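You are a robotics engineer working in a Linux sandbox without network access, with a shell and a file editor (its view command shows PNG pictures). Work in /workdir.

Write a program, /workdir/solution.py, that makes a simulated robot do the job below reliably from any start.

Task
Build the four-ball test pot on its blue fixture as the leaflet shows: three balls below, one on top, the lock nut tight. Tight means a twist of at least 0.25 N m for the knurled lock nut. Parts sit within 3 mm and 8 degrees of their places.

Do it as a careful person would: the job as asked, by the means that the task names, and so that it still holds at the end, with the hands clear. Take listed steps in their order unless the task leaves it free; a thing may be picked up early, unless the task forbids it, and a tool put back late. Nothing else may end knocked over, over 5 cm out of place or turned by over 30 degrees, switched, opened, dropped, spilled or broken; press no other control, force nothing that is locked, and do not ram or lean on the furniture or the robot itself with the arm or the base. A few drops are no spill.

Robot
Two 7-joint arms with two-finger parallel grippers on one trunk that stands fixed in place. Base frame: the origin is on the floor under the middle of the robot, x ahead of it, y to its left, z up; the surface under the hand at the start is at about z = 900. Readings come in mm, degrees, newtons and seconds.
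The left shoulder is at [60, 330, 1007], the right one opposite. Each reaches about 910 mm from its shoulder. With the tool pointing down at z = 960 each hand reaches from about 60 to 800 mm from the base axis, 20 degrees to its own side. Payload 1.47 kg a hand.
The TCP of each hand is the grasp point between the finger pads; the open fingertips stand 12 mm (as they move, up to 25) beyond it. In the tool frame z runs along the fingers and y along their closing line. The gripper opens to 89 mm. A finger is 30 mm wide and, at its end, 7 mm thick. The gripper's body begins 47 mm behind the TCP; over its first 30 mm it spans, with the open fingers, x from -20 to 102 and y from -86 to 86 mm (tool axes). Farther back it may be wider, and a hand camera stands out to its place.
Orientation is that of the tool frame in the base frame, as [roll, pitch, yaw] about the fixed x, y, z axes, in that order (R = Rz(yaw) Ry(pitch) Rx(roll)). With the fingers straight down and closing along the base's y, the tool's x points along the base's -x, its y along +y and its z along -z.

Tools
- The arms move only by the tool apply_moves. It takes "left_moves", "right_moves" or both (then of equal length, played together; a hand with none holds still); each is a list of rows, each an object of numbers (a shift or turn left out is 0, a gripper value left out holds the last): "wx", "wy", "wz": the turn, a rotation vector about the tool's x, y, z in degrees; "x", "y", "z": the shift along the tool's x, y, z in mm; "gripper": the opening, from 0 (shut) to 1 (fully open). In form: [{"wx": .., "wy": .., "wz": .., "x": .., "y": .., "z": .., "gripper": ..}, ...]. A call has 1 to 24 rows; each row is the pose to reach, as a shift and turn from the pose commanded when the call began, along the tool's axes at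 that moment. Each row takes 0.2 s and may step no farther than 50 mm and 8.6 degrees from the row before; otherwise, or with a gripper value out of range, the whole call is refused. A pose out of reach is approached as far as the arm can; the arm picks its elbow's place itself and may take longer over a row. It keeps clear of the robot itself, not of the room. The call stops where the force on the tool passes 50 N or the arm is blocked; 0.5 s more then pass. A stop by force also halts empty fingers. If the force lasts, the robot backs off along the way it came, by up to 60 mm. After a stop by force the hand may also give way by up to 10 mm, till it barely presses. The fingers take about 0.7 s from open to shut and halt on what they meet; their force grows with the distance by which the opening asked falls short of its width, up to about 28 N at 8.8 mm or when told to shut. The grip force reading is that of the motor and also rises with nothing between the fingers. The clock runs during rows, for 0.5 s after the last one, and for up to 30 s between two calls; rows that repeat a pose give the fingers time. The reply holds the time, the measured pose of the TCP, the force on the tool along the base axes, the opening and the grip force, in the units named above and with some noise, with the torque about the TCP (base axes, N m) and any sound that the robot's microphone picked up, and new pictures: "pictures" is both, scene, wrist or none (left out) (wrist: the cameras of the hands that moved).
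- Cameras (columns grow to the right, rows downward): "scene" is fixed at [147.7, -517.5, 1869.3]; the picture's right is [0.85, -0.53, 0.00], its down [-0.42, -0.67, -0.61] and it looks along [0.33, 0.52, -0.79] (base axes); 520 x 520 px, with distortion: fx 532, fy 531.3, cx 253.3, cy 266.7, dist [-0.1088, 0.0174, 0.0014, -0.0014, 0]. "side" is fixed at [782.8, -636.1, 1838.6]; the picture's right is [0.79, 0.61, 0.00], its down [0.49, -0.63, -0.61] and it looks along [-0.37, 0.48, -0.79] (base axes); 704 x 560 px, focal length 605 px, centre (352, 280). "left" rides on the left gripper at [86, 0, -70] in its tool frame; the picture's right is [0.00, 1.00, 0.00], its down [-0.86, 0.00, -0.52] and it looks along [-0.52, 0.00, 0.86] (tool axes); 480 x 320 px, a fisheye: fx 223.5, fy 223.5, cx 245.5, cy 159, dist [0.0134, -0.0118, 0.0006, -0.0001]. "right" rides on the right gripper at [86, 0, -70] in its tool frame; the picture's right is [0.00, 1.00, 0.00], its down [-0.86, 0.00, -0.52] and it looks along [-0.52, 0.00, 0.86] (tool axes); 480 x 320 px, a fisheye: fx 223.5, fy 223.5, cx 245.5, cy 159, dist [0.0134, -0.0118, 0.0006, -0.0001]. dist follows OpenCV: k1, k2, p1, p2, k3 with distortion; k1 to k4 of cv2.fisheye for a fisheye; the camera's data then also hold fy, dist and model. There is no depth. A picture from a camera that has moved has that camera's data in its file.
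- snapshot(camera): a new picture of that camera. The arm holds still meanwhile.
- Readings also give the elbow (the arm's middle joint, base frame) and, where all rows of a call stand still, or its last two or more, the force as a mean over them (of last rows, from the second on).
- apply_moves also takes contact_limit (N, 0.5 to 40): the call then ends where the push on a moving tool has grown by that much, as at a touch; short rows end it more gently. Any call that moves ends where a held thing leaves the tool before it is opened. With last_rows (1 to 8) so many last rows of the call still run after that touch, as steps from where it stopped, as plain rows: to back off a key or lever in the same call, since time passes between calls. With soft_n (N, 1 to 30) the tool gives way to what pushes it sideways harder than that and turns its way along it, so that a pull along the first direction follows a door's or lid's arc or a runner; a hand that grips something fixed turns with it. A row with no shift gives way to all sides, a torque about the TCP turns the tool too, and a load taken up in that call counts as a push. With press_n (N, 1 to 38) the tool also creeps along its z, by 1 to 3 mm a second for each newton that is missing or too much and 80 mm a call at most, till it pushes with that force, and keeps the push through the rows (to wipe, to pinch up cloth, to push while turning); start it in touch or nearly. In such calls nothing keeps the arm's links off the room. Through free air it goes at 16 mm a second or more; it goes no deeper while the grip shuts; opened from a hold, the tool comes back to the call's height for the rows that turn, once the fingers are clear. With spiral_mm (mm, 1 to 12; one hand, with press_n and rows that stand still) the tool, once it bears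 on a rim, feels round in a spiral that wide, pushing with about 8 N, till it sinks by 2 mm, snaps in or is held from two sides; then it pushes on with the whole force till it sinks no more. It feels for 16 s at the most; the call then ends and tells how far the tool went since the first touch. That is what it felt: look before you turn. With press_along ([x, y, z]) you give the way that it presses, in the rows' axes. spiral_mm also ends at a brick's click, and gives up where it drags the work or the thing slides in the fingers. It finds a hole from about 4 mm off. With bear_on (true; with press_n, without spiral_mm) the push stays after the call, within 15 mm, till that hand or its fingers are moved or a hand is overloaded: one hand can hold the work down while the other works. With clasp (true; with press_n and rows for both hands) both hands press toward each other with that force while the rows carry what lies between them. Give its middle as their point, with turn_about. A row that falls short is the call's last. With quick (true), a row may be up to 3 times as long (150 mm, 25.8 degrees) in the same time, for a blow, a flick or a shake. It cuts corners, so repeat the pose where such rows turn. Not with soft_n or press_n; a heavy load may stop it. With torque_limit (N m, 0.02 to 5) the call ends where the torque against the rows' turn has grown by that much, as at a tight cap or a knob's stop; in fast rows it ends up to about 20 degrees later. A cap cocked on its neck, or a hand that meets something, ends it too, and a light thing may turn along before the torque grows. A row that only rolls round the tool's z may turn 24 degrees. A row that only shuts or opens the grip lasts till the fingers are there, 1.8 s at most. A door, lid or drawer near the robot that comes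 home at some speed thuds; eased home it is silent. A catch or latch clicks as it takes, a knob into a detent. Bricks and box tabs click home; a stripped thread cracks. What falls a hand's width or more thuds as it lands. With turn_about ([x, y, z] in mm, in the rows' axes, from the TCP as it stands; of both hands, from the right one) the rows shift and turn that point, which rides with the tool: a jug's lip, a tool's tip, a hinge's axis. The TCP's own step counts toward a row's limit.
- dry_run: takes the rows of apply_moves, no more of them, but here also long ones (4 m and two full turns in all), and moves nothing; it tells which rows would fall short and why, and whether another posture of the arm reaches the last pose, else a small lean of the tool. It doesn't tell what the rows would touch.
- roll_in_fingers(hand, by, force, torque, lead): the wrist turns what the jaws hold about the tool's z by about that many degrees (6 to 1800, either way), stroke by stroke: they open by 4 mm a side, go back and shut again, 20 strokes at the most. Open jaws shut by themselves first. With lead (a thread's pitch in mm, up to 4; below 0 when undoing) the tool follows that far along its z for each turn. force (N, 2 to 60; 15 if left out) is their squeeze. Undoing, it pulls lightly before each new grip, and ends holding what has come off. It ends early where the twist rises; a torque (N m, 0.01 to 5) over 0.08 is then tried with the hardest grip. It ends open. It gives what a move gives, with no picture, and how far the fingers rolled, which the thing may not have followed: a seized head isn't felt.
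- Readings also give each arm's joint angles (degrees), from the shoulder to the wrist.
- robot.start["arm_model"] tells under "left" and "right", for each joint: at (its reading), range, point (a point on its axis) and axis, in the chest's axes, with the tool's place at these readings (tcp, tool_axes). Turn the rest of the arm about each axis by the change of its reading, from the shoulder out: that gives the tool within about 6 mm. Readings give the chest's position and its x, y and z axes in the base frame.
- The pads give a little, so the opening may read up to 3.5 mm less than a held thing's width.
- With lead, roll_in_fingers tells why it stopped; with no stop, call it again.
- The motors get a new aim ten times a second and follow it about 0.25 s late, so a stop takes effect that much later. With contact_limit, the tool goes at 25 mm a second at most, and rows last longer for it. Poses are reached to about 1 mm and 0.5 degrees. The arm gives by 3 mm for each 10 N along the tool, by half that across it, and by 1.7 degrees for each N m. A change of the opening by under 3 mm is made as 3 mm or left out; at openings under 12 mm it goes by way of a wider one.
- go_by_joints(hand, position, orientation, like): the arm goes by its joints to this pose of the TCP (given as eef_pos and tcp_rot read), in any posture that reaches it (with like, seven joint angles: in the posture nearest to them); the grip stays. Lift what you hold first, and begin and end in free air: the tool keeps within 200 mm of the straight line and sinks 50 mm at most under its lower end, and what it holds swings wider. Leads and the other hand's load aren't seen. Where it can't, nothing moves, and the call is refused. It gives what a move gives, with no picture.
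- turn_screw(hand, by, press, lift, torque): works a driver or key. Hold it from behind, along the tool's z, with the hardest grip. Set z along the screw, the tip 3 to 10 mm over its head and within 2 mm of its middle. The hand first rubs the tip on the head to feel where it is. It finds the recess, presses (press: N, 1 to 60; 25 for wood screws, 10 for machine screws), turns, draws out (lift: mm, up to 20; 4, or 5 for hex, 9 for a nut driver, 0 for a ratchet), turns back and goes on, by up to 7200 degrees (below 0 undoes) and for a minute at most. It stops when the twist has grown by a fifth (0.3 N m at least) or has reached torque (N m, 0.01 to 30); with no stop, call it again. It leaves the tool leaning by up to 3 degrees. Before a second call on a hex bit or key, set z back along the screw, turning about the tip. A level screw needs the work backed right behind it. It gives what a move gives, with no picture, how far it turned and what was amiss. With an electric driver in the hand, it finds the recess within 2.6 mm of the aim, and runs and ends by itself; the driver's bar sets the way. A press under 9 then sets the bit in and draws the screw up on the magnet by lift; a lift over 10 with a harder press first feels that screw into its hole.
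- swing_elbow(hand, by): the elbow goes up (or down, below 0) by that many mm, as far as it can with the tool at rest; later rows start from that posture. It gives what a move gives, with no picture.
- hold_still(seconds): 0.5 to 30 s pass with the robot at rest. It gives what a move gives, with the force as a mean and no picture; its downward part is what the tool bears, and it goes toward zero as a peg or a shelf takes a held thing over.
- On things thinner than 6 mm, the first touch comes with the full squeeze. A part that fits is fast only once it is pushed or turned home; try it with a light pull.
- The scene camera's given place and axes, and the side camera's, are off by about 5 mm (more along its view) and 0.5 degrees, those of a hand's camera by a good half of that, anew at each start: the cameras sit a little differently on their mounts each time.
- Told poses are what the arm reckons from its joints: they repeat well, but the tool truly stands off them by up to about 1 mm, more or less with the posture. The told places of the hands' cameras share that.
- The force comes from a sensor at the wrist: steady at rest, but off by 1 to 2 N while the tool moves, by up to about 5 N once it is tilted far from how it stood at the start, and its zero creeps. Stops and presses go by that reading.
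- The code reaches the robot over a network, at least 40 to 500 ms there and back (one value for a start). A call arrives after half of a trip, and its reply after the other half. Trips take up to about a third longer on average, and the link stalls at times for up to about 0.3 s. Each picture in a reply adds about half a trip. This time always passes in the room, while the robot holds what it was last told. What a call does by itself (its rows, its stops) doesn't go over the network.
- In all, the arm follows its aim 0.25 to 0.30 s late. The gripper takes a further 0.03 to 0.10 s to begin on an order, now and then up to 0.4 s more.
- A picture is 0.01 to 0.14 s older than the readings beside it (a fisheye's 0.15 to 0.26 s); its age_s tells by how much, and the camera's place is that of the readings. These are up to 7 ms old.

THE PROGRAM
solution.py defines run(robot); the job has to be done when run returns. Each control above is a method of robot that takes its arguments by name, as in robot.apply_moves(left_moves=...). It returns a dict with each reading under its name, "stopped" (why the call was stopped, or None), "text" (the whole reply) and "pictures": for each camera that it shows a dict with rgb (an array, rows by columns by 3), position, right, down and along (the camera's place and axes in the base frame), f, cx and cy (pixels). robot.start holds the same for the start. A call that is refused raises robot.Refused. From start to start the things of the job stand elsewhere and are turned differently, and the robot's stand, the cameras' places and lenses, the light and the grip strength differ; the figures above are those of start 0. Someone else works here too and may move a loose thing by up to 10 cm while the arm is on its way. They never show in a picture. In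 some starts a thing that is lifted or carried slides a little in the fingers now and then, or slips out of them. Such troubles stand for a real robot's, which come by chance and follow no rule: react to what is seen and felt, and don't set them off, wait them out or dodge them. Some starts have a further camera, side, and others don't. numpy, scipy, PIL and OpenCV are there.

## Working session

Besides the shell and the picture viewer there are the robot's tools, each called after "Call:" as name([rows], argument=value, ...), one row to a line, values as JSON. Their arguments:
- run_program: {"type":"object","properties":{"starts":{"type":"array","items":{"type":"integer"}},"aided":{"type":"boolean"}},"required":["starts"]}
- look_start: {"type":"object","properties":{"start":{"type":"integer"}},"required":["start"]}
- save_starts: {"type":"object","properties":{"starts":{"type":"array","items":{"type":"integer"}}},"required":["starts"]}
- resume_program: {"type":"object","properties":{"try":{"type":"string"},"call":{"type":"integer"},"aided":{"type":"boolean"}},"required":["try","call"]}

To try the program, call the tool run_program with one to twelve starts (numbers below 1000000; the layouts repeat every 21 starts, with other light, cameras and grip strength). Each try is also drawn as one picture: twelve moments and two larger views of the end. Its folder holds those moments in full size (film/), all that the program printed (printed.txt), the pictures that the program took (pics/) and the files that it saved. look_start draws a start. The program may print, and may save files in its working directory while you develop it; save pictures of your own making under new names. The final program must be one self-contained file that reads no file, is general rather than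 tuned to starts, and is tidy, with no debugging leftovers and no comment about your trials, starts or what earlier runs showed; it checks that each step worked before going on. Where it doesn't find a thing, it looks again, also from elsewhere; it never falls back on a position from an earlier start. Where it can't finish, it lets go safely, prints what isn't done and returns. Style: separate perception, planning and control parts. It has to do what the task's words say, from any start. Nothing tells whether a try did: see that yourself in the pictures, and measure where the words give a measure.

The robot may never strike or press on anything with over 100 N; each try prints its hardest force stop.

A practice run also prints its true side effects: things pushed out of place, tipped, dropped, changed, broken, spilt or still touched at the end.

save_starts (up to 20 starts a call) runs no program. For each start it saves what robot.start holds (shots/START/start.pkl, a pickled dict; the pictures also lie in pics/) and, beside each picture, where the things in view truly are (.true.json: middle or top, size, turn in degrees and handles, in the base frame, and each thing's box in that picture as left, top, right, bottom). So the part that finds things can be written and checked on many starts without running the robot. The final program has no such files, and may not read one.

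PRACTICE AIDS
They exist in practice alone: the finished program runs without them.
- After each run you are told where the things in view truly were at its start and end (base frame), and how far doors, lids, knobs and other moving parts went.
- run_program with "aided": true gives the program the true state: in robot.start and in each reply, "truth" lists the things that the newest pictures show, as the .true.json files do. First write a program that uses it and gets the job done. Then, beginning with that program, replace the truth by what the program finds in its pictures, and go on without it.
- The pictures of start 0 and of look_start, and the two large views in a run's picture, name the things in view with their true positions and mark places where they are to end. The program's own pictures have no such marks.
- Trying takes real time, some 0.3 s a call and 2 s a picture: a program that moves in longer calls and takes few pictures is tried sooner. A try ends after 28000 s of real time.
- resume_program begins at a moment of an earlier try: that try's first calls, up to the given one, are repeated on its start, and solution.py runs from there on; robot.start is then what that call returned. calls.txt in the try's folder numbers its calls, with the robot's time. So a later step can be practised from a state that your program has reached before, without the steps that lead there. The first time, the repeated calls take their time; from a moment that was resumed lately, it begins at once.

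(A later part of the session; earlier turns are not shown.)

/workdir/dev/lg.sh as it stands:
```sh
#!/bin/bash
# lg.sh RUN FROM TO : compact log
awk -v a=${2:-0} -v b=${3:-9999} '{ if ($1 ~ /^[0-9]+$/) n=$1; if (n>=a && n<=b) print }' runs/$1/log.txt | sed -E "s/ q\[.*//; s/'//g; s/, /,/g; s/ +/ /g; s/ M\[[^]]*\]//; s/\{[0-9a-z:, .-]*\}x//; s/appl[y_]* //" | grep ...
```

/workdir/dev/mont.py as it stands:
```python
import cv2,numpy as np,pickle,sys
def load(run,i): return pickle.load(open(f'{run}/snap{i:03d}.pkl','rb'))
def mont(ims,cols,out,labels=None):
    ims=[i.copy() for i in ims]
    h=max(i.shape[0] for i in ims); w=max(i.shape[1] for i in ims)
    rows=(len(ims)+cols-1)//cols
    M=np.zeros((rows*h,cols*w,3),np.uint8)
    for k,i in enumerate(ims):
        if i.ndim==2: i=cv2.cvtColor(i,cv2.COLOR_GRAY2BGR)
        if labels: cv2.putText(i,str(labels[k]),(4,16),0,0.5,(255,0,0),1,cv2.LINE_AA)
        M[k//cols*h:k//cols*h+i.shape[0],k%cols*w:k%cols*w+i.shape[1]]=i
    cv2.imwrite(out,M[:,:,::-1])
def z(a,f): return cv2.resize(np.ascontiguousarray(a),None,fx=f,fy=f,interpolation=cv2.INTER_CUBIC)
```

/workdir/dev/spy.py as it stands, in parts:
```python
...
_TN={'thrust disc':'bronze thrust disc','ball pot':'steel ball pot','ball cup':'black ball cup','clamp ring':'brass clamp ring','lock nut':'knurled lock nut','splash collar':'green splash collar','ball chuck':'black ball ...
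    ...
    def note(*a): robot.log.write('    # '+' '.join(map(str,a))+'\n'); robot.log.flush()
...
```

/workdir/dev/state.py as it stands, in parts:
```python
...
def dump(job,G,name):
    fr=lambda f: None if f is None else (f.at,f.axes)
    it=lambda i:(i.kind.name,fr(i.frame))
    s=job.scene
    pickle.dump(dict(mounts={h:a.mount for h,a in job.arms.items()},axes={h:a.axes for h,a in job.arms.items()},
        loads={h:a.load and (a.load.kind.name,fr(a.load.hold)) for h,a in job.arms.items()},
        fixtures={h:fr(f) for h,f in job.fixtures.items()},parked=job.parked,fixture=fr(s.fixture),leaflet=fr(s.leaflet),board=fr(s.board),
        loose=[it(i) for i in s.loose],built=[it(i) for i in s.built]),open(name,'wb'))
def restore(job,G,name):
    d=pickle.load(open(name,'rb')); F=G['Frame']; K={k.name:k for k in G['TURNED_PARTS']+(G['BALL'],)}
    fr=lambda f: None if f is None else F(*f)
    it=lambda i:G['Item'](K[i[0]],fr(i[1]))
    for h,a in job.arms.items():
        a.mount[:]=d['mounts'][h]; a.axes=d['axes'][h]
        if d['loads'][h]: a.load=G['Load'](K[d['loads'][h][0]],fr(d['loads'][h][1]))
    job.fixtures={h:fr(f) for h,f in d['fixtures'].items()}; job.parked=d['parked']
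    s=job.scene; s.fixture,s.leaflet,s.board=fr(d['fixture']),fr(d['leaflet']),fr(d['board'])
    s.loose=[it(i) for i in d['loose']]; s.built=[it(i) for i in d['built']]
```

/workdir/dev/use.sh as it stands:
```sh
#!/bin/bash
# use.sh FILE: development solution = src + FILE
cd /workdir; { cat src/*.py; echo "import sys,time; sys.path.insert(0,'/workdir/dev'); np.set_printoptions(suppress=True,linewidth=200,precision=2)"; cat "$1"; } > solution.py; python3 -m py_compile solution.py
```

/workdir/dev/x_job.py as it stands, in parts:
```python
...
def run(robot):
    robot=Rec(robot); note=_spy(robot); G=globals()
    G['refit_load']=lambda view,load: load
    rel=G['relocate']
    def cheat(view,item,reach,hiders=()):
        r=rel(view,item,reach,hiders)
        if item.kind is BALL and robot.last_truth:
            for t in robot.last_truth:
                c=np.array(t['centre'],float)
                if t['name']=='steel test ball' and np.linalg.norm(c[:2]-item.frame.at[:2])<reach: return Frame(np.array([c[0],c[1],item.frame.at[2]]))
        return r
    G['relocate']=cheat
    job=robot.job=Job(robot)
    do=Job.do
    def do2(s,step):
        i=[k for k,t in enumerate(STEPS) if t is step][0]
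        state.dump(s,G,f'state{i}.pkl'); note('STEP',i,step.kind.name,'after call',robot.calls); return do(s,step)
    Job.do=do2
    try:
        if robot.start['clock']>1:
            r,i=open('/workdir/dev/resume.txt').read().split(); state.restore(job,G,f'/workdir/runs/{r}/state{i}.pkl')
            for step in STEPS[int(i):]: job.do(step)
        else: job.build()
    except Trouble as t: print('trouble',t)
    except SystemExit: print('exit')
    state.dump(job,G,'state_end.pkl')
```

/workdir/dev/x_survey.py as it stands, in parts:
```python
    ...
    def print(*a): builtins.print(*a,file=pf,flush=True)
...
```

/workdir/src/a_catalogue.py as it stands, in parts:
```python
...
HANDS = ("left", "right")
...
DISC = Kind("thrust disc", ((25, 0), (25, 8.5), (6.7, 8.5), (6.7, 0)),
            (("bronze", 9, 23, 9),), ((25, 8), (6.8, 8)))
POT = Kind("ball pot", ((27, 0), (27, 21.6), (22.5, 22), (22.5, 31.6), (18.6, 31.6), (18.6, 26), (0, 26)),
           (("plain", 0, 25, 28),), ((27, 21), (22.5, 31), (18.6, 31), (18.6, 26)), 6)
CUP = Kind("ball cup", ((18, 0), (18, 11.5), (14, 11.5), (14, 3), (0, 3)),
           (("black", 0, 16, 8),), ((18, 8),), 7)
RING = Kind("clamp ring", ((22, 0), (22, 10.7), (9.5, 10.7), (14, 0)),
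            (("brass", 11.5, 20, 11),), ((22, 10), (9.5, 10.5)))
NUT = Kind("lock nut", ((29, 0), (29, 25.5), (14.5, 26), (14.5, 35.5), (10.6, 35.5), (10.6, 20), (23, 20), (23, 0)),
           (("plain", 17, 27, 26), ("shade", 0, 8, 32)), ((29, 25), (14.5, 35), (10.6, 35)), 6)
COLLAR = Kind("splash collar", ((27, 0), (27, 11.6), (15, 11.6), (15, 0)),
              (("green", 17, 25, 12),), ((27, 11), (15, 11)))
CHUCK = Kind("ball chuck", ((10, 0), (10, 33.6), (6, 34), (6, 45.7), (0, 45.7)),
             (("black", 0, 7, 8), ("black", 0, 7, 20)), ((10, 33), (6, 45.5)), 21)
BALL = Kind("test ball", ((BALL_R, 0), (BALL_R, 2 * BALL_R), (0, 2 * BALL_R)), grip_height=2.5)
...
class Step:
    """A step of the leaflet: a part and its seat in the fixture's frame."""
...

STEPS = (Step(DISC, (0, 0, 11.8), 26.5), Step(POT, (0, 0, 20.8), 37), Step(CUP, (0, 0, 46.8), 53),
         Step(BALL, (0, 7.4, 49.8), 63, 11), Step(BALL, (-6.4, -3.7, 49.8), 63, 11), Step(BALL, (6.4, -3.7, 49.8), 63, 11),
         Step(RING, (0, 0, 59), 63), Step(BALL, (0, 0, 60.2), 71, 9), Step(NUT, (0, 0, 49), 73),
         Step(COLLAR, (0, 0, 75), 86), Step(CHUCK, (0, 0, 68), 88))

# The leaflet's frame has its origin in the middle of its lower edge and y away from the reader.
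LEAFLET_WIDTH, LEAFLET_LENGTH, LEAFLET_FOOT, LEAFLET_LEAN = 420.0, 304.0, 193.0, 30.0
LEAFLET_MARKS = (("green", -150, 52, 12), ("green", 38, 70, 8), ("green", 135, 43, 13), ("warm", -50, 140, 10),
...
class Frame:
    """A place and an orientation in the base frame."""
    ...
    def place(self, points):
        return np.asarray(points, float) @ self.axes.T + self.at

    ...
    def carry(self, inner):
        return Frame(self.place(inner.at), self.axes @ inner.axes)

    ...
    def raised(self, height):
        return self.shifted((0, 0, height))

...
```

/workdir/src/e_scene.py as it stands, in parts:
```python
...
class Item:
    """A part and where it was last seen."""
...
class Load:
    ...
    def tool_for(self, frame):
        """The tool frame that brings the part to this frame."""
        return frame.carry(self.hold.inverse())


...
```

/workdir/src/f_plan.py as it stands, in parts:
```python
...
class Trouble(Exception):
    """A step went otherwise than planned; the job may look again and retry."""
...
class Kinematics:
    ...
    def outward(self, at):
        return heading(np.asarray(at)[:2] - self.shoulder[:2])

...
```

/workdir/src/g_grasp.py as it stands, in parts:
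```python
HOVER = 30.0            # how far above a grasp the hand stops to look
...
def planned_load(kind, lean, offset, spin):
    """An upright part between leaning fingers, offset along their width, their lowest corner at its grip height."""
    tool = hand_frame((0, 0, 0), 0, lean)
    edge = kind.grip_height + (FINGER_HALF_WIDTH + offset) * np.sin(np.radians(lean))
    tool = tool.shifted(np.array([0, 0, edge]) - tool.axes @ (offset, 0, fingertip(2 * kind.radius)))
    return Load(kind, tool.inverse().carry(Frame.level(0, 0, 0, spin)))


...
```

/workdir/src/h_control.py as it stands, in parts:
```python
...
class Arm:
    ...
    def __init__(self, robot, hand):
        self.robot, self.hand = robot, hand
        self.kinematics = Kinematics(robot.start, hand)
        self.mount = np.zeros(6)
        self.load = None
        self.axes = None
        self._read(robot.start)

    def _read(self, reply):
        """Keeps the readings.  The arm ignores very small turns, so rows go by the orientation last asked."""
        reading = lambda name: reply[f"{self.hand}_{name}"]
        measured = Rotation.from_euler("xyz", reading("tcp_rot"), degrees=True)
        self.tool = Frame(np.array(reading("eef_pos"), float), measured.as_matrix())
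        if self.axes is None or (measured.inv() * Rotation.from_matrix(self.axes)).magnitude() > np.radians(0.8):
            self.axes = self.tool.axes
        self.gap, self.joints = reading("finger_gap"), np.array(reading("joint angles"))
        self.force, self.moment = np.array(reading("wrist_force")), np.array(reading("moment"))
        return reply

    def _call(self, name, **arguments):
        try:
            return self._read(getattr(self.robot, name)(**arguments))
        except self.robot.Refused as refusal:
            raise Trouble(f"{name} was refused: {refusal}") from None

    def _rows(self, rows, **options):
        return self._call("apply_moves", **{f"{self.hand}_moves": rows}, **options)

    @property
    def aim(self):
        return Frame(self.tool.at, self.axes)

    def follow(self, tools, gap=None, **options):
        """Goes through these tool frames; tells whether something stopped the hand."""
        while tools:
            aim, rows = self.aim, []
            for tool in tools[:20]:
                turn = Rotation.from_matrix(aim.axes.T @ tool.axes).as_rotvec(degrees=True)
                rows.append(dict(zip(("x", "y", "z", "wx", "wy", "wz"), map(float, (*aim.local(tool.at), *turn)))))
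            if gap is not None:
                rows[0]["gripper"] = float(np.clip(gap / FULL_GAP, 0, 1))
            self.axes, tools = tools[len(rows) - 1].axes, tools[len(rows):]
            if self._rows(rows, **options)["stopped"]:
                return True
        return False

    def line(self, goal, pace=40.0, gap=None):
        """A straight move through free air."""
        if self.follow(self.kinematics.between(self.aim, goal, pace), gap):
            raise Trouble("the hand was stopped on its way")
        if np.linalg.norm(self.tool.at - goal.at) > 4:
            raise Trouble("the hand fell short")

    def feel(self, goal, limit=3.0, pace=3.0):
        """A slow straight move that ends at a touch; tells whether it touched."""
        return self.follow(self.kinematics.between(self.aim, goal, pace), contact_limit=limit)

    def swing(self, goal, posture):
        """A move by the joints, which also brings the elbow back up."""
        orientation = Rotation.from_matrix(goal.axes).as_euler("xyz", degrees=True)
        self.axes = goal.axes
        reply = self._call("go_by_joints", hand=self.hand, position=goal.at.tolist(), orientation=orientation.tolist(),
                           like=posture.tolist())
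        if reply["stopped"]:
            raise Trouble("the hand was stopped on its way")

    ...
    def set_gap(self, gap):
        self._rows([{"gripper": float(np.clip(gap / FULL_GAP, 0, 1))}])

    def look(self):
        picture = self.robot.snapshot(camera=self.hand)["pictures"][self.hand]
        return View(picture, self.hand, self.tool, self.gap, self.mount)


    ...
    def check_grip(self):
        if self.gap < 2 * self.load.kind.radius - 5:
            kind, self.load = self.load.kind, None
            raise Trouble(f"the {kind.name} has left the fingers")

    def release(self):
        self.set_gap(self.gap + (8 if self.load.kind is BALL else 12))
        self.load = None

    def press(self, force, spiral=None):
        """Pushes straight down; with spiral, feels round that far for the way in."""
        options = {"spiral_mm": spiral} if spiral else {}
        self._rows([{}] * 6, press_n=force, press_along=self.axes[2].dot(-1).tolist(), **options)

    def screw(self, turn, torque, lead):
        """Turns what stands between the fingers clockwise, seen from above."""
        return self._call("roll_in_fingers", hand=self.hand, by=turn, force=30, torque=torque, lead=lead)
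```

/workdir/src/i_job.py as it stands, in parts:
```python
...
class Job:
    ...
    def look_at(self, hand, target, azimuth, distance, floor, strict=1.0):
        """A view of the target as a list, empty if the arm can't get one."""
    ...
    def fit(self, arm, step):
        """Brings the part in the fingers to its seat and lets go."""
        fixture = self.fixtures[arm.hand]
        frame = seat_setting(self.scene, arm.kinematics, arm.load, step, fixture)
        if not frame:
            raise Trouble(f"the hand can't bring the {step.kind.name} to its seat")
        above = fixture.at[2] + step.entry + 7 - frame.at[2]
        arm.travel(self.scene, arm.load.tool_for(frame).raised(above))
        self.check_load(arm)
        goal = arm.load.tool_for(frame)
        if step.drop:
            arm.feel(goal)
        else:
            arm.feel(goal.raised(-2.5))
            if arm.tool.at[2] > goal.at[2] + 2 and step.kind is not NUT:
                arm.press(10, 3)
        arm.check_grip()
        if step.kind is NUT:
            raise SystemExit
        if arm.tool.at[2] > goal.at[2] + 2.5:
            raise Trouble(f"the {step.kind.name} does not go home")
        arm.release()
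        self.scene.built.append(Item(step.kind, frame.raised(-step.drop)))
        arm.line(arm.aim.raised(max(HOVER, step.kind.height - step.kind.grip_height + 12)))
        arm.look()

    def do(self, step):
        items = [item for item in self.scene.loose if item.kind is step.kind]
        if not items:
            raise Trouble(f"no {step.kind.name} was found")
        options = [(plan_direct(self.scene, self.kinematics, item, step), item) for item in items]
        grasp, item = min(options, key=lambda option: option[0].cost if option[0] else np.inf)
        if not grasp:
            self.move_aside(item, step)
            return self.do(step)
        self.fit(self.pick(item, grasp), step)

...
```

```bash
cd /workdir; cat > dev/t_chain.py <<'EOF'
from lib import *
import ast
A=[];B=[];kinds=[]
for f in glob.glob('runs/01[1-5]*/log.txt'):
    prev={}
    for l in open(f):
        m=re.match(r'(\d+) ([\d.]+) (\w+) (\w) (?:(\d+)x(\{.*?\}))? ?(\{.*?\})? ?> (\[.*?\]) (\[.*?\]) ',l)
        if not m: continue
        h=m[4]; at=np.array(eval(m[8])); R=Rotation.from_euler('xyz',eval(m[9]),degrees=True).as_matrix()
        ok=m[3]=='apply' and 'stopped' not in l and 'press' not in l
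        if ok and h in prev:
            row=eval(m[6]); d=np.array([row.get(k,0) for k in 'xyz']); pat,pR,pe=prev[h]
            e=at-(pat+pR@d)   # error against measured base
            if np.linalg.norm(d)<120 and pe is not None: A.append(e);B.append(pe);kinds.append((int(m[5]),np.linalg.norm(d),'contact' in l))
            prev[h]=(at,R,e if np.linalg.norm(d)<120 else None)
        else: prev[h]=(at,R,None)
A=np.array(A);B=np.array(B);K=np.array(kinds)
print(len(A),A.std(0),[np.corrcoef(A[:,i],B[:,i])[0,1].round(2) for i in range(3)])
for name,s in (('still',K[:,1]<.1),('1row',(K[:,0]==1)&(K[:,1]>1)),('multi',(K[:,0]>1)&(K[:,2]==0)),('contact',K[:,2]==1)): print(name,s.sum(),A[s].mean(0),A[s].std(0),[np.corrcoef(A[s,i],B[s,i])[0,1].round(2) for i in range(3)])
EOF
python3 dev/t_chain.py
```

```text
147 [0.38 0.34 0.6 ] [np.float64(-0.26), np.float64(-0.35), np.float64(-0.4)]
still 45 [-0.03  0.09 -0.01] [0.16 0.29 0.38] [np.float64(-0.28), np.float64(-0.53), np.float64(-0.52)]
1row 29 [-0.21  0.01 -0.17] [0.49 0.31 0.92] [np.float64(-0.22), np.float64(-0.32), np.float64(-0.36)]
multi 44 [-0.08 -0.02 -0.06] [0.37 0.33 0.54] [np.float64(-0.41), np.float64(-0.09), np.float64(-0.39)]
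contact 29 [0.25 0.   0.04] [0.37 0.41 0.55] [np.float64(-0.22), np.float64(-0.38), np.float64(-0.53)]
```

```bash
cd /workdir; python3 - <<'EOF'
p='/workdir/src/a_catalogue.py'; s=open(p).read()
a=s.index('STEPS = ('); b=s.index('# The leaflet\'s frame')
s=s[:a]+'''STEPS = (Step(DISC, (0, 0, 11.8), 26.5), Step(POT, (0, 0, 20.8), 37), Step(CUP, (0, 0, 46.8), 53),
         Step(BALL, (0, 7.4, 50.2), 63, 11), Step(BALL, (-6.4, -3.7, 50.2), 63, 11), Step(BALL, (6.4, -3.7, 50.2), 63, 11),
         Step(RING, (0, 0, 54.7), 63), Step(BALL, (0, 0, 61.4), 68, 5), Step(NUT, (0, 0, 44), 74, 6),
         Step(COLLAR, (0, 0, 70), 80), Step(CHUCK, (0, 0, 68), 83))
PITCH, TIGHT = 1.5, 0.45    # the lock nut's thread, and the twist in N m that it gets

'''+s[b:]
s=s.replace('''(("green", 17, 25, 12),), ((27, 11), (15, 11)))''','''(("green", 17, 25, 12),), ((27, 11), (15, 11)), 3)''')
s=s.replace('''((22, 10), (9.5, 10.5)))''','''((22, 10), (9.5, 10.5)), 3)''')
open(p,'w').write(s)

p='/workdir/src/h_control.py'; s=open(p).read()
s=s.replace('''        self.axes = None
        self._read(robot.start)''','''        self.aim = None
        self._read(robot.start)''')
a=s.index('    def _read('); b=s.index('        self.gap, self.joints')
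s=s[:a]+'''    def _read(self, reply):
        """Keeps the readings.  Rows count from the pose last asked, which the measured one only scatters round."""
        reading = lambda name: reply[f"{self.hand}_{name}"]
        measured = Rotation.from_euler("xyz", reading("tcp_rot"), degrees=True)
        self.tool = Frame(np.array(reading("eef_pos"), float), measured.as_matrix())
        aim = self.aim or self.tool
        near = not reply["stopped"] and np.linalg.norm(aim.at - self.tool.at) < 2
        aligned = (measured.inv() * Rotation.from_matrix(aim.axes)).magnitude() < np.radians(0.8)
        self.aim = Frame((aim.at + self.tool.at) / 2 if near else self.tool.at, aim.axes if aligned else self.tool.axes)
'''+s[b:]
s=s.replace('''    @property
    def aim(self):
        return Frame(self.tool.at, self.axes)

''','')
s=s.replace("self.axes, tools = tools[len(rows) - 1].axes, tools[len(rows):]","self.aim, tools = tools[len(rows) - 1], tools[len(rows):]")
s=s.replace("        self.axes = goal.axes\n","        self.aim = goal\n")
s=s.replace("self.axes[2].dot(-1).tolist()","(-self.aim.axes[2]).tolist()")
s=s.replace('''            if self._rows(rows, **options)["stopped"]:
                return True
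''','''            stopped = self._rows(rows, **options)["stopped"]
            if self.load:
                self.check_grip()
            if stopped:
                return True
''')
a=s.index('    def screw(')
s=s[:a]+'''    def screw(self, turn):
        """Turns the nut between the fingers, clockwise from above; tells how far, and whether the twist rose."""
        reply = self._call("roll_in_fingers", hand=self.hand, by=turn, force=30, torque=TIGHT, lead=PITCH * float(np.sign(turn)))
        return reply["fingers rolled"], "torque" in (reply["stopped"] or "")
'''
open(p,'w').write(s)

p='/workdir/src/i_job.py'; s=open(p).read()
a=s.index('        goal = arm.load.tool_for(frame)\n        if step.drop:'); b=s.index('    def do(self')
s=s[:a]+'''        goal = arm.load.tool_for(frame)
        if step.kind is BALL:
            arm.feel(goal)
        else:
            arm.feel(goal.raised(-2.5))
            if arm.tool.at[2] > goal.at[2] + 2:
                arm.press(10, 3)
        arm.check_grip()
        if arm.tool.at[2] > goal.at[2] + 2.5:
            raise Trouble(f"the {step.kind.name} does not go home")
        arm.release()
        self.scene.built.append(Item(step.kind, frame.raised(-step.drop)))
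        if step.kind is NUT:
            self.tighten(arm, frame.raised(-step.drop / 2))
        arm.line(arm.aim.raised(max(HOVER, step.kind.height - step.kind.grip_height + 12)))
        arm.look()

    def tighten(self, arm, nut):
        tool = planned_load(NUT, 0, 0, 0).tool_for(nut).raised(3)
        arm.feel(tool)
        for _ in range(6):
            turned, tight = arm.screw(720)
            if tight and turned < 45:
                return
        raise Trouble("the lock nut does not get tight")

'''+s[b:]
open(p,'w').write(s)
p='/workdir/dev/state.py'; s=open(p).read()
s=s.replace("axes={h:a.axes for","axes={h:a.aim.axes for").replace("a.axes=d['axes'][h]","a.aim=F(a.tool.at,d['axes'][h])")
open(p,'w').write(s)
p='/workdir/dev/x_job.py'; s=open(p).read()
s=s.replace("    G['refit_load']=lambda view,load: load\n",'''    def inhand(view,load):
        f=view.tool.carry(load.hold); k=load.kind; c=f.place((32.5*(k is POT),0,round(k.height)/2))
        ts=[t for t in robot.last_truth or [] if t['name']==_TN[k.name]]
        if ts:
            t=min(ts,key=lambda t:np.linalg.norm(c-t['centre'])); note('INHAND',k.name,(np.array(t['centre'])-c)@view.tool.axes,'tilt',t['tilt'],'z',round(f.at[2]-900))
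        return load
    G['refit_load']=inhand
''')
s=s.replace("    except Trouble as t: print('trouble',t)\n",'''    except Trouble as t:
        print('trouble',t)
        if 'left the' in str(t):
            h=[h for h in HANDS if h not in job.parked][0]; arm=job.arms[h]; at=arm.tool.at.copy(); nm=[_TN[k] for k in _TN if k in str(t)][0]
            print('hand at',at); robot.hold_still(seconds=3); arm.set_gap(89); arm.line(arm.aim.raised(40))
            for da in (0,80,-80):
                job.look_at(h,(*at[:2],900),arm.kinematics.outward(at)+da,220,1040)
            print([(t['centre'],t['tilt'],t['yaw']) for t in robot.last_truth if t['name']==nm])
''')
open(p,'w').write(s)
EOF
dev/use.sh dev/x_job.py
```

```text
(no output)
```

Call:
run_program(starts=[2,3,4,6,7,8,9,14], aided=true)

```text
start 2: the program ran to its end; ended at 460 s after 223 calls; force stops 0; side effects: none; picture: runs/017_start2/film.png
truly, at the start (base frame, mm): bronze thrust disc middle [413.0, 27.0, 904.0], turned -79.0 degrees; steel ball pot middle [611.0, 223.0, 916.0], turned -174.0 degrees; black ball cup middle [690.0, 32.0, 906.0], turned 4.0 degrees; steel test ball middle [721.0, -427.0, 906.0], turned 125.0 degrees; steel test ball middle [668.0, -432.0, 906.0], turned -177.0 degrees; steel test ball middle [469.0, -28.0, 906.0], turned 39.0 degrees; steel test ball middle [681.0, -215.0, 906.0], turned 89.0 degrees; brass clamp ring middle [709.0, -52.0, 905.0], turned 90.0 degrees; black ball chuck middle [590.0, -269.0, 923.0], turned 139.0 degrees; green splash collar middle [386.0, -153.0, 906.0], turned -2.0 degrees; knurled lock nut middle [529.0, -449.0, 918.0], turned -131.0 degrees; ball board middle [490.0, -300.0, 908.0], turned -90.0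 degrees
truly, at the end (base frame, mm): bronze thrust disc middle [590.0, -80.0, 916.0], turned -76.0 degrees; steel ball pot middle [590.0, -113.0, 937.0], turned -90.0 degrees; black ball cup middle [590.0, -81.0, 953.0], turned -8.0 degrees; steel test ball middle [590.0, -81.0, 967.0], turned 157.0 degrees; steel test ball middle [586.0, -74.0, 957.0], turned -143.0 degrees; steel test ball middle [597.0, -81.0, 957.0], turned 23.0 degrees; steel test ball middle [586.0, -87.0, 957.0], turned 92.0 degrees; brass clamp ring middle [590.0, -81.0, 960.0], turned 72.0 degrees; black ball chuck middle [591.0, -79.0, 992.0], turned 152.0 degrees; green splash collar middle [590.0, -81.0, 976.0], turned -6.0 degrees; knurled lock nut middle [590.0, -81.0, 962.0], turned -93.0 degrees; leaflet middle [865.0, -57.0, 1033.0], turned -96.0 degrees; ball board middle [490.0, -300.0, 908.0], turned -90.0 degrees; pressure gauge middle [495.0, 480.0, 930.0], turned -90.0 degrees; peg board middle [495.0, 550.0, 911.0], turned -90.0 degrees; steel vessel head middle [610.0, 540.0, 925.0], turned -96.0 degrees
trouble the hand fell short

start 3: the program ran to its end; ended at 530 s after 243 calls; force stops 0; side effects: none; picture: runs/017_start3/film.png
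truly, at the start (base frame, mm): bronze thrust disc middle [667.0, -5.0, 904.0], turned 97.0 degrees; steel ball pot middle [589.0, 203.0, 916.0], turned -105.0 degrees; black ball cup middle [528.0, 52.0, 906.0], turned 134.0 degrees; steel test ball middle [673.0, -342.0, 906.0], turned -156.0 degrees; steel test ball middle [762.0, -305.0, 906.0], turned 137.0 degrees; steel test ball middle [574.0, -121.0, 918.0], turned -53.0 degrees; steel test ball middle [579.0, -343.0, 906.0], turned 130.0 degrees; brass clamp ring middle [474.0, -128.0, 905.0], turned -98.0 degrees; black ball chuck middle [515.0, -456.0, 923.0], turned -133.0 degrees; green splash collar middle [699.0, -87.0, 906.0], turned 15.0 degrees; knurled lock nut middle [394.0, -216.0, 918.0], turned 157.0 degrees; ball board middle [490.0, -300.0, 908.0], turned -90.0 degrees
truly, at the end (base frame, mm): bronze thrust disc middle [590.0, -80.0, 916.0], turned 96.0 degrees; steel ball pot middle [589.0, -112.0, 937.0], turned -90.0 degrees; black ball cup middle [589.0, -79.0, 953.0], turned 130.0 degrees; steel test ball middle [591.0, -85.0, 957.0], turned -147.0 degrees; steel test ball middle [589.0, -79.0, 967.0], turned 158.0 degrees; steel test ball middle [582.0, -77.0, 957.0], turned -81.0 degrees; steel test ball middle [594.0, -73.0, 957.0], turned 153.0 degrees; brass clamp ring middle [589.0, -79.0, 960.0], turned -106.0 degrees; black ball chuck middle [591.0, -80.0, 992.0], turned -98.0 degrees; green splash collar middle [590.0, -79.0, 976.0], turned 17.0 degrees; knurled lock nut middle [590.0, -79.0, 962.0], turned 163.0 degrees; ball board middle [490.0, -300.0, 908.0], turned -90.0 degrees; leaflet middle [876.0, -44.0, 1033.0], turned -90.0 degrees; pressure gauge middle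 [495.0, 480.0, 930.0], turned -90.0 degrees; peg board middle [495.0, 550.0, 911.0], turned -90.0 degrees; steel vessel head middle [610.0, 540.0, 925.0], turned -96.0 degrees
trouble the hand fell short

start 4: the program ran to its end; ended at 478 s after 236 calls; force stops 0; side effects: none; picture: runs/017_start4/film.png
truly, at the start (base frame, mm): bronze thrust disc middle [496.0, -51.0, 904.0], turned -6.0 degrees; steel ball pot middle [725.0, 135.0, 916.0], turned 34.0 degrees; black ball cup middle [581.0, 21.0, 906.0], turned 27.0 degrees; steel test ball middle [620.0, -398.0, 906.0], turned -19.0 degrees; steel test ball middle [554.0, -422.0, 906.0], turned 46.0 degrees; brass clamp ring middle [798.0, -178.0, 905.0], turned 179.0 degrees; black ball chuck middle [426.0, -246.0, 923.0], turned 78.0 degrees; green splash collar middle [687.0, -353.0, 906.0], turned -41.0 degrees; knurled lock nut middle [496.0, -177.0, 918.0], turned 50.0 degrees; ball board middle [590.0, -300.0, 908.0], turned -90.0 degrees
truly, at the end (base frame, mm): bronze thrust disc middle [690.0, -79.0, 916.0], turned -16.0 degrees; steel ball pot middle [691.0, -112.0, 937.0], turned -90.0 degrees; black ball cup middle [691.0, -79.0, 953.0], turned 15.0 degrees; steel test ball middle [691.0, -79.0, 968.0], turned 9.0 degrees; steel test ball middle [697.0, -82.0, 957.0], turned 32.0 degrees; brass clamp ring middle [690.0, -79.0, 960.0], turned -179.0 degrees; black ball chuck middle [426.0, -246.0, 923.0], turned 78.0 degrees; green splash collar middle [687.0, -353.0, 906.0], turned -41.0 degrees; knurled lock nut middle [691.0, -80.0, 962.0], turned 50.0 degrees; ball board middle [590.0, -300.0, 908.0], turned -90.0 degrees; leaflet middle [985.0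, -130.0, 1033.0], turned -75.0 degrees; pressure gauge middle [595.0, 480.0, 930.0], turned -90.0 degrees; peg board middle [595.0, 550.0, 911.0], turned -90.0 degrees
trouble the hand fell short

start 6: the program ran to its end; ended at 287 s after 170 calls; force stops 0; side effects: none; picture: runs/017_start6/film.png
truly, at the start (base frame, mm): bronze thrust disc middle [421.0, -9.0, 904.0], turned -139.0 degrees; steel ball pot middle [552.0, 271.0, 916.0], turned -162.0 degrees; black ball cup middle [475.0, 189.0, 906.0], turned 13.0 degrees; steel test ball middle [556.0, -284.0, 906.0], turned 27.0 degrees; steel test ball middle [489.0, -84.0, 906.0], turned -165.0 degrees; steel test ball middle [588.0, -262.0, 906.0], turned 113.0 degrees; steel test ball middle [638.0, -130.0, 917.0], turned -173.0 degrees; brass clamp ring middle [635.0, -110.0, 905.0], turned -52.0 degrees; black ball chuck middle [595.0, 159.0, 923.0], turned -122.0 degrees; green splash collar middle [754.0, -181.0, 906.0], turned 49.0 degrees; knurled lock nut middle [703.0, 48.0, 918.0], turned 89.0 degrees; ball board middle [527.0, -116.0, 908.0], turned -76.0 degrees
truly, at the end (base frame, mm): bronze thrust disc middle [590.0, 70.0, 916.0], turned -146.0 degrees; steel ball pot middle [590.0, 37.0, 937.0], turned -90.0 degrees; black ball cup middle [591.0, 70.0, 953.0], turned 6.0 degrees; steel test ball middle [596.0, 75.0, 957.0], turned 76.0 degrees; steel test ball middle [489.0, -84.0, 906.0], turned -165.0 degrees; steel test ball middle [593.0, 63.0, 957.0], turned 69.0 degrees; steel test ball middle [583.0, 72.0, 957.0], turned -33.0 degrees; brass clamp ring middle [635.0, -110.0, 905.0], turned -53.0 degrees; black ball chuck middle [595.0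, 159.0, 923.0], turned -122.0 degrees; green splash collar middle [754.0, -181.0, 906.0], turned 49.0 degrees; knurled lock nut middle [703.0, 48.0, 918.0], turned 89.0 degrees; ball board middle [527.0, -116.0, 908.0], turned -76.0 degrees; leaflet middle [870.0, 106.0, 1033.0], turned -92.0 degrees; pressure gauge middle [495.0, 630.0, 930.0], turned -90.0 degrees; peg board middle [495.0, 700.0, 911.0], turned -90.0 degrees
trouble the clamp ring has left the fingers
hand at [ 636.2 -109.3  947.4]
[([635.0, -110.0, 905.0], 0, -53.0)]

start 7: the program did not end by itself; ended at 107 s after 50 calls; force stops 0; side effects: pot thrust is still touched; picture: runs/017_start7/film.png
truly, at the start (base frame, mm): bronze thrust disc middle [686.0, 245.0, 904.0], turned 65.0 degrees; steel ball pot middle [452.0, 327.0, 916.0], turned -130.0 degrees; black ball cup middle [332.0, 49.0, 906.0], turned 16.0 degrees; steel test ball middle [563.0, 129.0, 906.0], turned -64.0 degrees; steel test ball middle [584.0, -65.0, 906.0], turned -145.0 degrees; steel test ball middle [392.0, -52.0, 906.0], turned 50.0 degrees; steel test ball middle [611.0, -250.0, 906.0], turned -138.0 degrees; brass clamp ring middle [472.0, 13.0, 905.0], turned 73.0 degrees; black ball chuck middle [644.0, -161.0, 923.0], turned 172.0 degrees; green splash collar middle [818.0, -187.0, 906.0], turned -38.0 degrees; knurled lock nut middle [673.0, 129.0, 918.0], turned 174.0 degrees; ball board middle [490.0, -150.0, 908.0], turned -90.0 degrees
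truly, at the end (base frame, mm): bronze thrust disc middle [687.0, 245.0, 924.0], turned 65.0 degrees; steel ball pot middle [452.0, 327.0, 916.0], turned -130.0 degrees; black ball cup middle [332.0, 49.0, 906.0], turned 16.0 degrees; steel test ball middle [563.0, 129.0, 906.0], turned -64.0 degrees; steel test ball middle [584.0, -65.0, 906.0], turned -145.0 degrees; steel test ball middle [392.0, -52.0, 906.0], turned 50.0 degrees; steel test ball middle [611.0, -250.0, 906.0], turned -138.0 degrees; brass clamp ring middle [472.0, 13.0, 905.0], turned 73.0 degrees; black ball chuck middle [644.0, -161.0, 923.0], turned 172.0 degrees; green splash collar middle [818.0, -187.0, 906.0], turned -38.0 degrees; knurled lock nut middle [673.0, 129.0, 918.0], turned 174.0 degrees; leaflet middle [880.0, 185.0, 1033.0], turned -80.0 degrees; pressure gauge middle [495.0, 630.0, 930.0], turned -90.0 degrees; ball board middle [490.0, -150.0, 908.0], turned -90.0 degrees

start 8: the program ran to its end; ended at 161 s after 74 calls; force stops 0; side effects: pot pot is still touched; picture: runs/017_start8/film.png
truly, at the start (base frame, mm): bronze thrust disc middle [264.0, 190.0, 904.0], turned 12.0 degrees; steel ball pot middle [571.0, 442.0, 916.0], turned 135.0 degrees; black ball cup middle [682.0, 176.0, 906.0], turned 15.0 degrees; steel test ball middle [528.0, 178.0, 906.0], turned -95.0 degrees; steel test ball middle [523.0, -8.0, 906.0], turned 32.0 degrees; steel test ball middle [573.0, -1.0, 906.0], turned 156.0 degrees; steel test ball middle [724.0, 43.0, 906.0], turned 20.0 degrees; brass clamp ring middle [621.0, -219.0, 905.0], turned -162.0 degrees; black ball chuck middle [393.0, -73.0, 923.0], turned -88.0 degrees; green splash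 collar middle [786.0, -85.0, 906.0], turned 74.0 degrees; knurled lock nut middle [652.0, -102.0, 918.0], turned -38.0 degrees; ball board middle [490.0, -100.0, 908.0], turned -90.0 degrees
truly, at the end (base frame, mm): bronze thrust disc middle [590.0, 119.0, 916.0], turned -16.0 degrees; steel ball pot middle [591.0, 90.0, 944.0], turned -86.0 degrees; black ball cup middle [682.0, 176.0, 906.0], turned 15.0 degrees; steel test ball middle [528.0, 178.0, 906.0], turned -95.0 degrees; steel test ball middle [523.0, -8.0, 906.0], turned 32.0 degrees; steel test ball middle [573.0, -1.0, 906.0], turned 156.0 degrees; steel test ball middle [724.0, 43.0, 906.0], turned 20.0 degrees; brass clamp ring middle [621.0, -219.0, 905.0], turned -162.0 degrees; black ball chuck middle [393.0, -73.0, 923.0], turned -88.0 degrees; green splash collar middle [786.0, -85.0, 906.0], turned 74.0 degrees; knurled lock nut middle [652.0, -102.0, 918.0], turned -38.0 degrees; ball board middle [490.0, -100.0, 908.0], turned -90.0 degrees; leaflet middle [866.0, 195.0, 1033.0], turned -86.0 degrees
trouble the ball pot does not go home

start 9: the program ran to its end; ended at 84 s after 46 calls; force stops 0; side effects: none; picture: runs/017_start9/film.png
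truly, at the start (base frame, mm): bronze thrust disc middle [689.0, 257.0, 904.0], turned -89.0 degrees; steel ball pot middle [662.0, 396.0, 916.0], turned -14.0 degrees; black ball cup middle [482.0, 247.0, 906.0], turned 147.0 degrees; steel test ball middle [393.0, 144.0, 906.0], turned 38.0 degrees; steel test ball middle [780.0, -19.0, 906.0], turned 143.0 degrees; steel test ball middle [542.0, 247.0, 906.0], turned 107.0 degrees; steel test ball middle [472.0, 186.0, 906.0], turned -32.0 degrees; brass clamp ring middle [561.0, -119.0, 905.0], turned 80.0 degrees; black ball chuck middle [500.0, 135.0, 923.0], turned -116.0 degrees; green splash collar middle [776.0, -149.0, 906.0], turned 10.0 degrees; knurled lock nut middle [613.0, -231.0, 918.0], turned 75.0 degrees; ball board middle [490.0, -50.0, 908.0], turned -90.0 degrees
truly, at the end (base frame, mm): bronze thrust disc middle [689.0, 257.0, 904.0], turned -89.0 degrees; steel ball pot middle [662.0, 396.0, 916.0], turned -14.0 degrees; black ball cup middle [482.0, 247.0, 906.0], turned 147.0 degrees; steel test ball middle [393.0, 144.0, 906.0], turned 38.0 degrees; steel test ball middle [780.0, -19.0, 906.0], turned 143.0 degrees; steel test ball middle [542.0, 247.0, 906.0], turned 107.0 degrees; steel test ball middle [472.0, 186.0, 906.0], turned -32.0 degrees; brass clamp ring middle [561.0, -119.0, 905.0], turned 80.0 degrees; black ball chuck middle [500.0, 135.0, 923.0], turned -116.0 degrees; green splash collar middle [776.0, -149.0, 906.0], turned 10.0 degrees; knurled lock nut middle [613.0, -231.0, 918.0], turned 75.0 degrees; ball board middle [490.0, -50.0, 908.0], turned -90.0 degrees; leaflet middle [856.0, 311.0, 1033.0], turned -91.0 degrees
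trouble the test ball is not where it was

start 14: the program ran to its end; ended at 557 s after 242 calls; force stops 0; side effects: none; picture: runs/017_start14/film.png
truly, at the start (base frame, mm): bronze thrust disc middle [560.0, 235.0, 904.0], turned -10.0 degrees; steel ball pot middle [641.0, 131.0, 916.0], turned 139.0 degrees; black ball cup middle [409.0, -1.0, 906.0], turned 124.0 degrees; steel test ball middle [809.0, -239.0, 906.0], turned -56.0 degrees; steel test ball middle [680.0, -174.0, 906.0], turned -129.0 degrees; steel test ball middle [634.0, -219.0, 906.0], turned -158.0 degrees; steel test ball middle [506.0, -383.0, 906.0], turned 32.0 degrees; brass clamp ring middle [477.0, -181.0, 905.0], turned 169.0 degrees; black ball chuck middle [661.0, -289.0, 923.0], turned 95.0 degrees; green splash collar middle [728.0, -90.0, 906.0], turned 142.0 degrees; knurled lock nut middle [499.0, -47.0, 918.0], turned -169.0 degrees; ball board middle [540.0, -250.0, 908.0], turned -90.0 degrees
truly, at the end (base frame, mm): bronze thrust disc middle [640.0, -30.0, 916.0], turned -32.0 degrees; steel ball pot middle [640.0, -63.0, 937.0], turned -89.0 degrees; black ball cup middle [640.0, -30.0, 953.0], turned 110.0 degrees; steel test ball middle [640.0, -30.0, 967.0], turned -55.0 degrees; steel test ball middle [633.0, -33.0, 957.0], turned -73.0 degrees; steel test ball middle [641.0, -23.0, 957.0], turned -113.0 degrees; brass clamp ring middle [640.0, -30.0, 960.0], turned 170.0 degrees; black ball chuck middle [640.0, -31.0, 992.0], turned 118.0 degrees; green splash collar middle [640.0, -30.0, 976.0], turned 150.0 degrees; knurled lock nut middle [640.0, -30.0, 962.0], turned -177.0 degrees; ball board middle [540.0, -250.0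, 908.0], turned -90.0 degrees; leaflet middle [918.0, 112.0, 1033.0], turned -85.0 degrees; pressure gauge middle [545.0, 530.0, 930.0], turned -90.0 degrees; peg board middle [545.0, 600.0, 911.0], turned -90.0 degrees
```

```bash
cd /workdir; for s in 3 6 14 4; do echo == $s; grep "# stack" runs/017_start$s/log.txt | sed -E 's/ +/ /g; s/\. / /g; s/\.\]/]/g; s/disc[^]]*\] pot[^]]*\] //' | sed -n 4,8p; done; echo; grep -h INHAND runs/017_*/log.txt | awk '{gsub(/[][]/," "); if ($5*$5>1.7||$6*$6>1.7||$7*$7>1.7||($9>0 && $4!="ball")) print}' | head -40; echo; tail -5 runs/017_start7/printed.txt; W=200 dev/lg.sh 017_start7 46 60; W=250 dev/lg.sh 017_start2 220 230;  W=250 dev/lg.sh 017_start4 229 240
```

```text
== 3
 # stack cup[-1 -1 53] ball[-9 -2 57]T139
 # stack cup[-1 -1 53] ball[-7 -5 57]T120 ball[ 6 1 57]T76
 # stack cup[-1 -1 53] ball[ 3 -9 62]T71 ball[-8 -4 57]T130 ball[ 6 2 57]T74
 # stack cup[-1 0 53] ball[ 2 -7 57]T43 ball[-8 1 57]T134 ball[ 3 6 57]T48 ring[-1 0 60]
 # stack cup[-1 0 53] ball[ 2 -7 57]T43 ball[-1 0 68]T6 ball[-8 1 57]T134 ball[ 3 6 57]T48 ring[-1 0 60]
== 6
 # stack cup[ 0 -0 53] ball[-8 -1 57]T134
 # stack cup[ 0 -0 53] ball[ 7 1 57]T94 ball[-4 -5 57]T102
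 # stack cup[ 0 -0 53] ball[ 5 5 57]T64 ball[ 2 -7 57]T89 ball[-8 2 57]T121
== 14
 # stack cup[-1 1 53] ball[-3 6 57]T97
 # stack cup[-1 1 53] ball[-1 9 57]T50 ball[ 1 -6 57]T106
 # stack cup[-1 1 53] ball[-8 -3 57]T71 ball[ 0 9 57]T44 ball[ 5 -3 57]T67
 # stack cup[-1 1 53] ball[-8 -3 57]T72 ball[-1 8 57]T46 ball[ 5 -3 57]T67 ring[-1 1 60]
 # stack cup[-1 1 53] ball[-1 1 68]T14 ball[-8 -3 57]T72 ball[-1 8 57]T46 ball[ 5 -3 57]T67 ring[-1 1 60]T1
== 4
 # stack cup[-2 -1 53] ball[ 0 -4 57]T74
 # stack cup[-2 -1 53] ball[-4 6 57]T17 ball[ 2 -8 57]T54
 # stack cup[-2 -1 53] ball[-4 7 57]T21 ball[ 5 -3 57]T39 ball[-8 -5 57]T65
 # stack cup[-1 -1 53] ball[-3 7 57]T19 ball[ 6 -3 57]T39 ball[-7 -5 57]T60 ring[-1 0 60]T2
 # stack cup[-1 -1 53] ball[-1 -1 68]T12 ball[-3 7 57]T19 ball[ 6 -3 57]T39 ring[-1 0 60]T2

    # INHAND ball pot  -1.35 -1.51  0.04  tilt 0 z 19
    # INHAND test ball   1.44 -0.69 -0.14  tilt 1 z 69
    # INHAND test ball  -0.71  0.22  1.56  tilt 1 z 71
    # INHAND ball chuck  -0.89 -0.76 -0.89  tilt 1 z 19
    # INHAND ball chuck  -0.39 -0.36  0.81  tilt 1 z 91
    # INHAND ball chuck  -0.56 -0.71  0.21  tilt 1 z 20
    # INHAND ball chuck   0.08 -0.72 -0.39  tilt 1 z 90
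    # INHAND test ball  -1.37 -0.05  0.06  tilt 1 z 32
    # INHAND ball pot  -1.64 -0.61 -0.32  tilt 0 z 20
    # INHAND ball pot   1.4   0.28 -0.17  tilt 0 z 44
    # INHAND test ball   0.12 -0.2   1.66  tilt 0 z 72
    # INHAND clamp ring  -1.52  0.4  -0.94  tilt 0 z 15
    # INHAND lock nut  -1.6   0.2  -0.39  tilt 0 z 20
    # INHAND ball pot  0.26 1.32 0.26  tilt 0 z 44
    # INHAND ball pot   1.78 -1.64  0.45  tilt 0 z 19
    # INHAND ball pot   0.42 -3.4   3.5   tilt 3 z 44

46 84.2 l 1x{gripper: 0.76} > [685.4,244.8,954.8] [180.0,0.0,-7.5] g67.9 gf0.1 F[0.0,0.1,-0.2] 
 # relocate thrust disc [685.61 245.16 900. ] -> [686.33 245.17 900. ] yaw 0.0 true-est [-0.33 -0.17 0. ] tilt 0
48 104.7 l 11x{x: 0.78,y: -0.42,z: 30.36} {contact_limit: 3.0} > [686.1,245.1,924.1] [180.0,0.1,-7.5] g67.9 gf0.0 F[0.3,0.1,-0.3] 
49 106.2 l 1x{gripper: 0.0} > [686.2,245.1,924.3] [180.0,0.0,-7.5] g49.7 gf28.1 F[0.5,0.0,-0.3] 
220 439.2 r 9x{x: 0.27,y: 0.03,z: 24.44} {contact_limit: 3.0} > [590.3,-80.0,1023.8] [180.0,0.0,25.2] g20.3 gf21.5 F[0.8,1.2,-1.4] stopped in row 7 (right hand): the force on the tool changed by as much as was asked; the commanded pose now lies on th
221 457.0 r 6x{} {press_n: 10,press_along: [-0.0,-0.0,1.0],spiral_mm: 3} > [589.5,-79.7,1012.6] [179.5,-0.7,25.7] g19.9 gf21.9 F[2.2,-2.1,7.1] {the right tool went since the first touch: [-1.1,0.2,-2.1]}
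222 458.8 r 1x{gripper: 0.36} > [589.4,-79.8,1013.0] [179.5,-0.6,25.7] g31.1 gf0.1 F[0.4,0.6,-0.6] 
223 459.6 r 1x{x: 0.45,y: 0.32,z: -36.7,wx: 0.5,wz: 0.01} > [587.6,-77.3,1041.4] [-179.7,0.2,25.2] g31.1 gf0.0 F[0.3,0.3,-0.9] 
 # TROUBLE the hand fell short
 # INHAND lock nut [-1.29 0.31 -0.07] tilt 0 z 80
230 361.0 r 12x{x: -3.09,y: -0.18,z: 32.87} {contact_limit: 3.0} > [697.3,-76.5,977.5] [180.0,-5.0,21.7] g57.2 gf27.4 F[-0.3,-0.2,-2.7] stopped in row 12 (right hand): the force on the tool changed by as much as was asked; the commanded pose now lies
231 362.0 r 1x{gripper: 0.78} > [697.4,-76.5,977.8] [180.0,-5.0,21.7] g68.8 gf0.0 F[0.3,0.2,-0.1] 
232 363.4 r 3x{x: -7.27,y: -0.13,z: -0.22,wy: -5.0} {contact_limit: 3.0} > [689.7,-79.2,976.7] [179.8,0.1,21.7] g68.8 gf0.0 F[0.6,0.3,-0.4] 
233 414.1 roll_ r {by: 720,force: 30,torque: 0.45,lead: 1.5} > [689.1,-79.4,974.0] [179.6,0.1,20.8] g72.0 gf0.2 F[0.5,0.2,-0.1] {fingers rolled: 720.0,strokes: 6}
234 464.6 roll_ r {by: 720,force: 30,torque: 0.45,lead: 1.5} > [690.5,-79.6,972.5] [178.7,0.3,21.0] g71.6 gf0.0 F[0.7,0.2,-0.1] {fingers rolled: 720.0,strokes: 6}
235 476.6 roll_ r {by: 720,force: 30,torque: 0.45,lead: 1.5} > [691.5,-79.3,972.6] [179.4,0.0,16.2] g71.6 gf0.0 F[0.4,0.2,-0.2] the twist at the wrist rose to the torque asked for {fingers rolled: 1.0,strokes: 2}
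236 477.8 r 2x{y: 0.43,z: -41.5,wx: 0.6} > [690.2,-79.3,1003.9] [179.9,-0.3,16.2] g71.6 gf0.1 F[0.7,0.1,0.0] {right hand out of reach,approached as far as the arm can: row 2 (row 2: the arm is stretched; short by 11.0 mm and 0.0 degrees)}
 # TROUBLE the hand fell short
```

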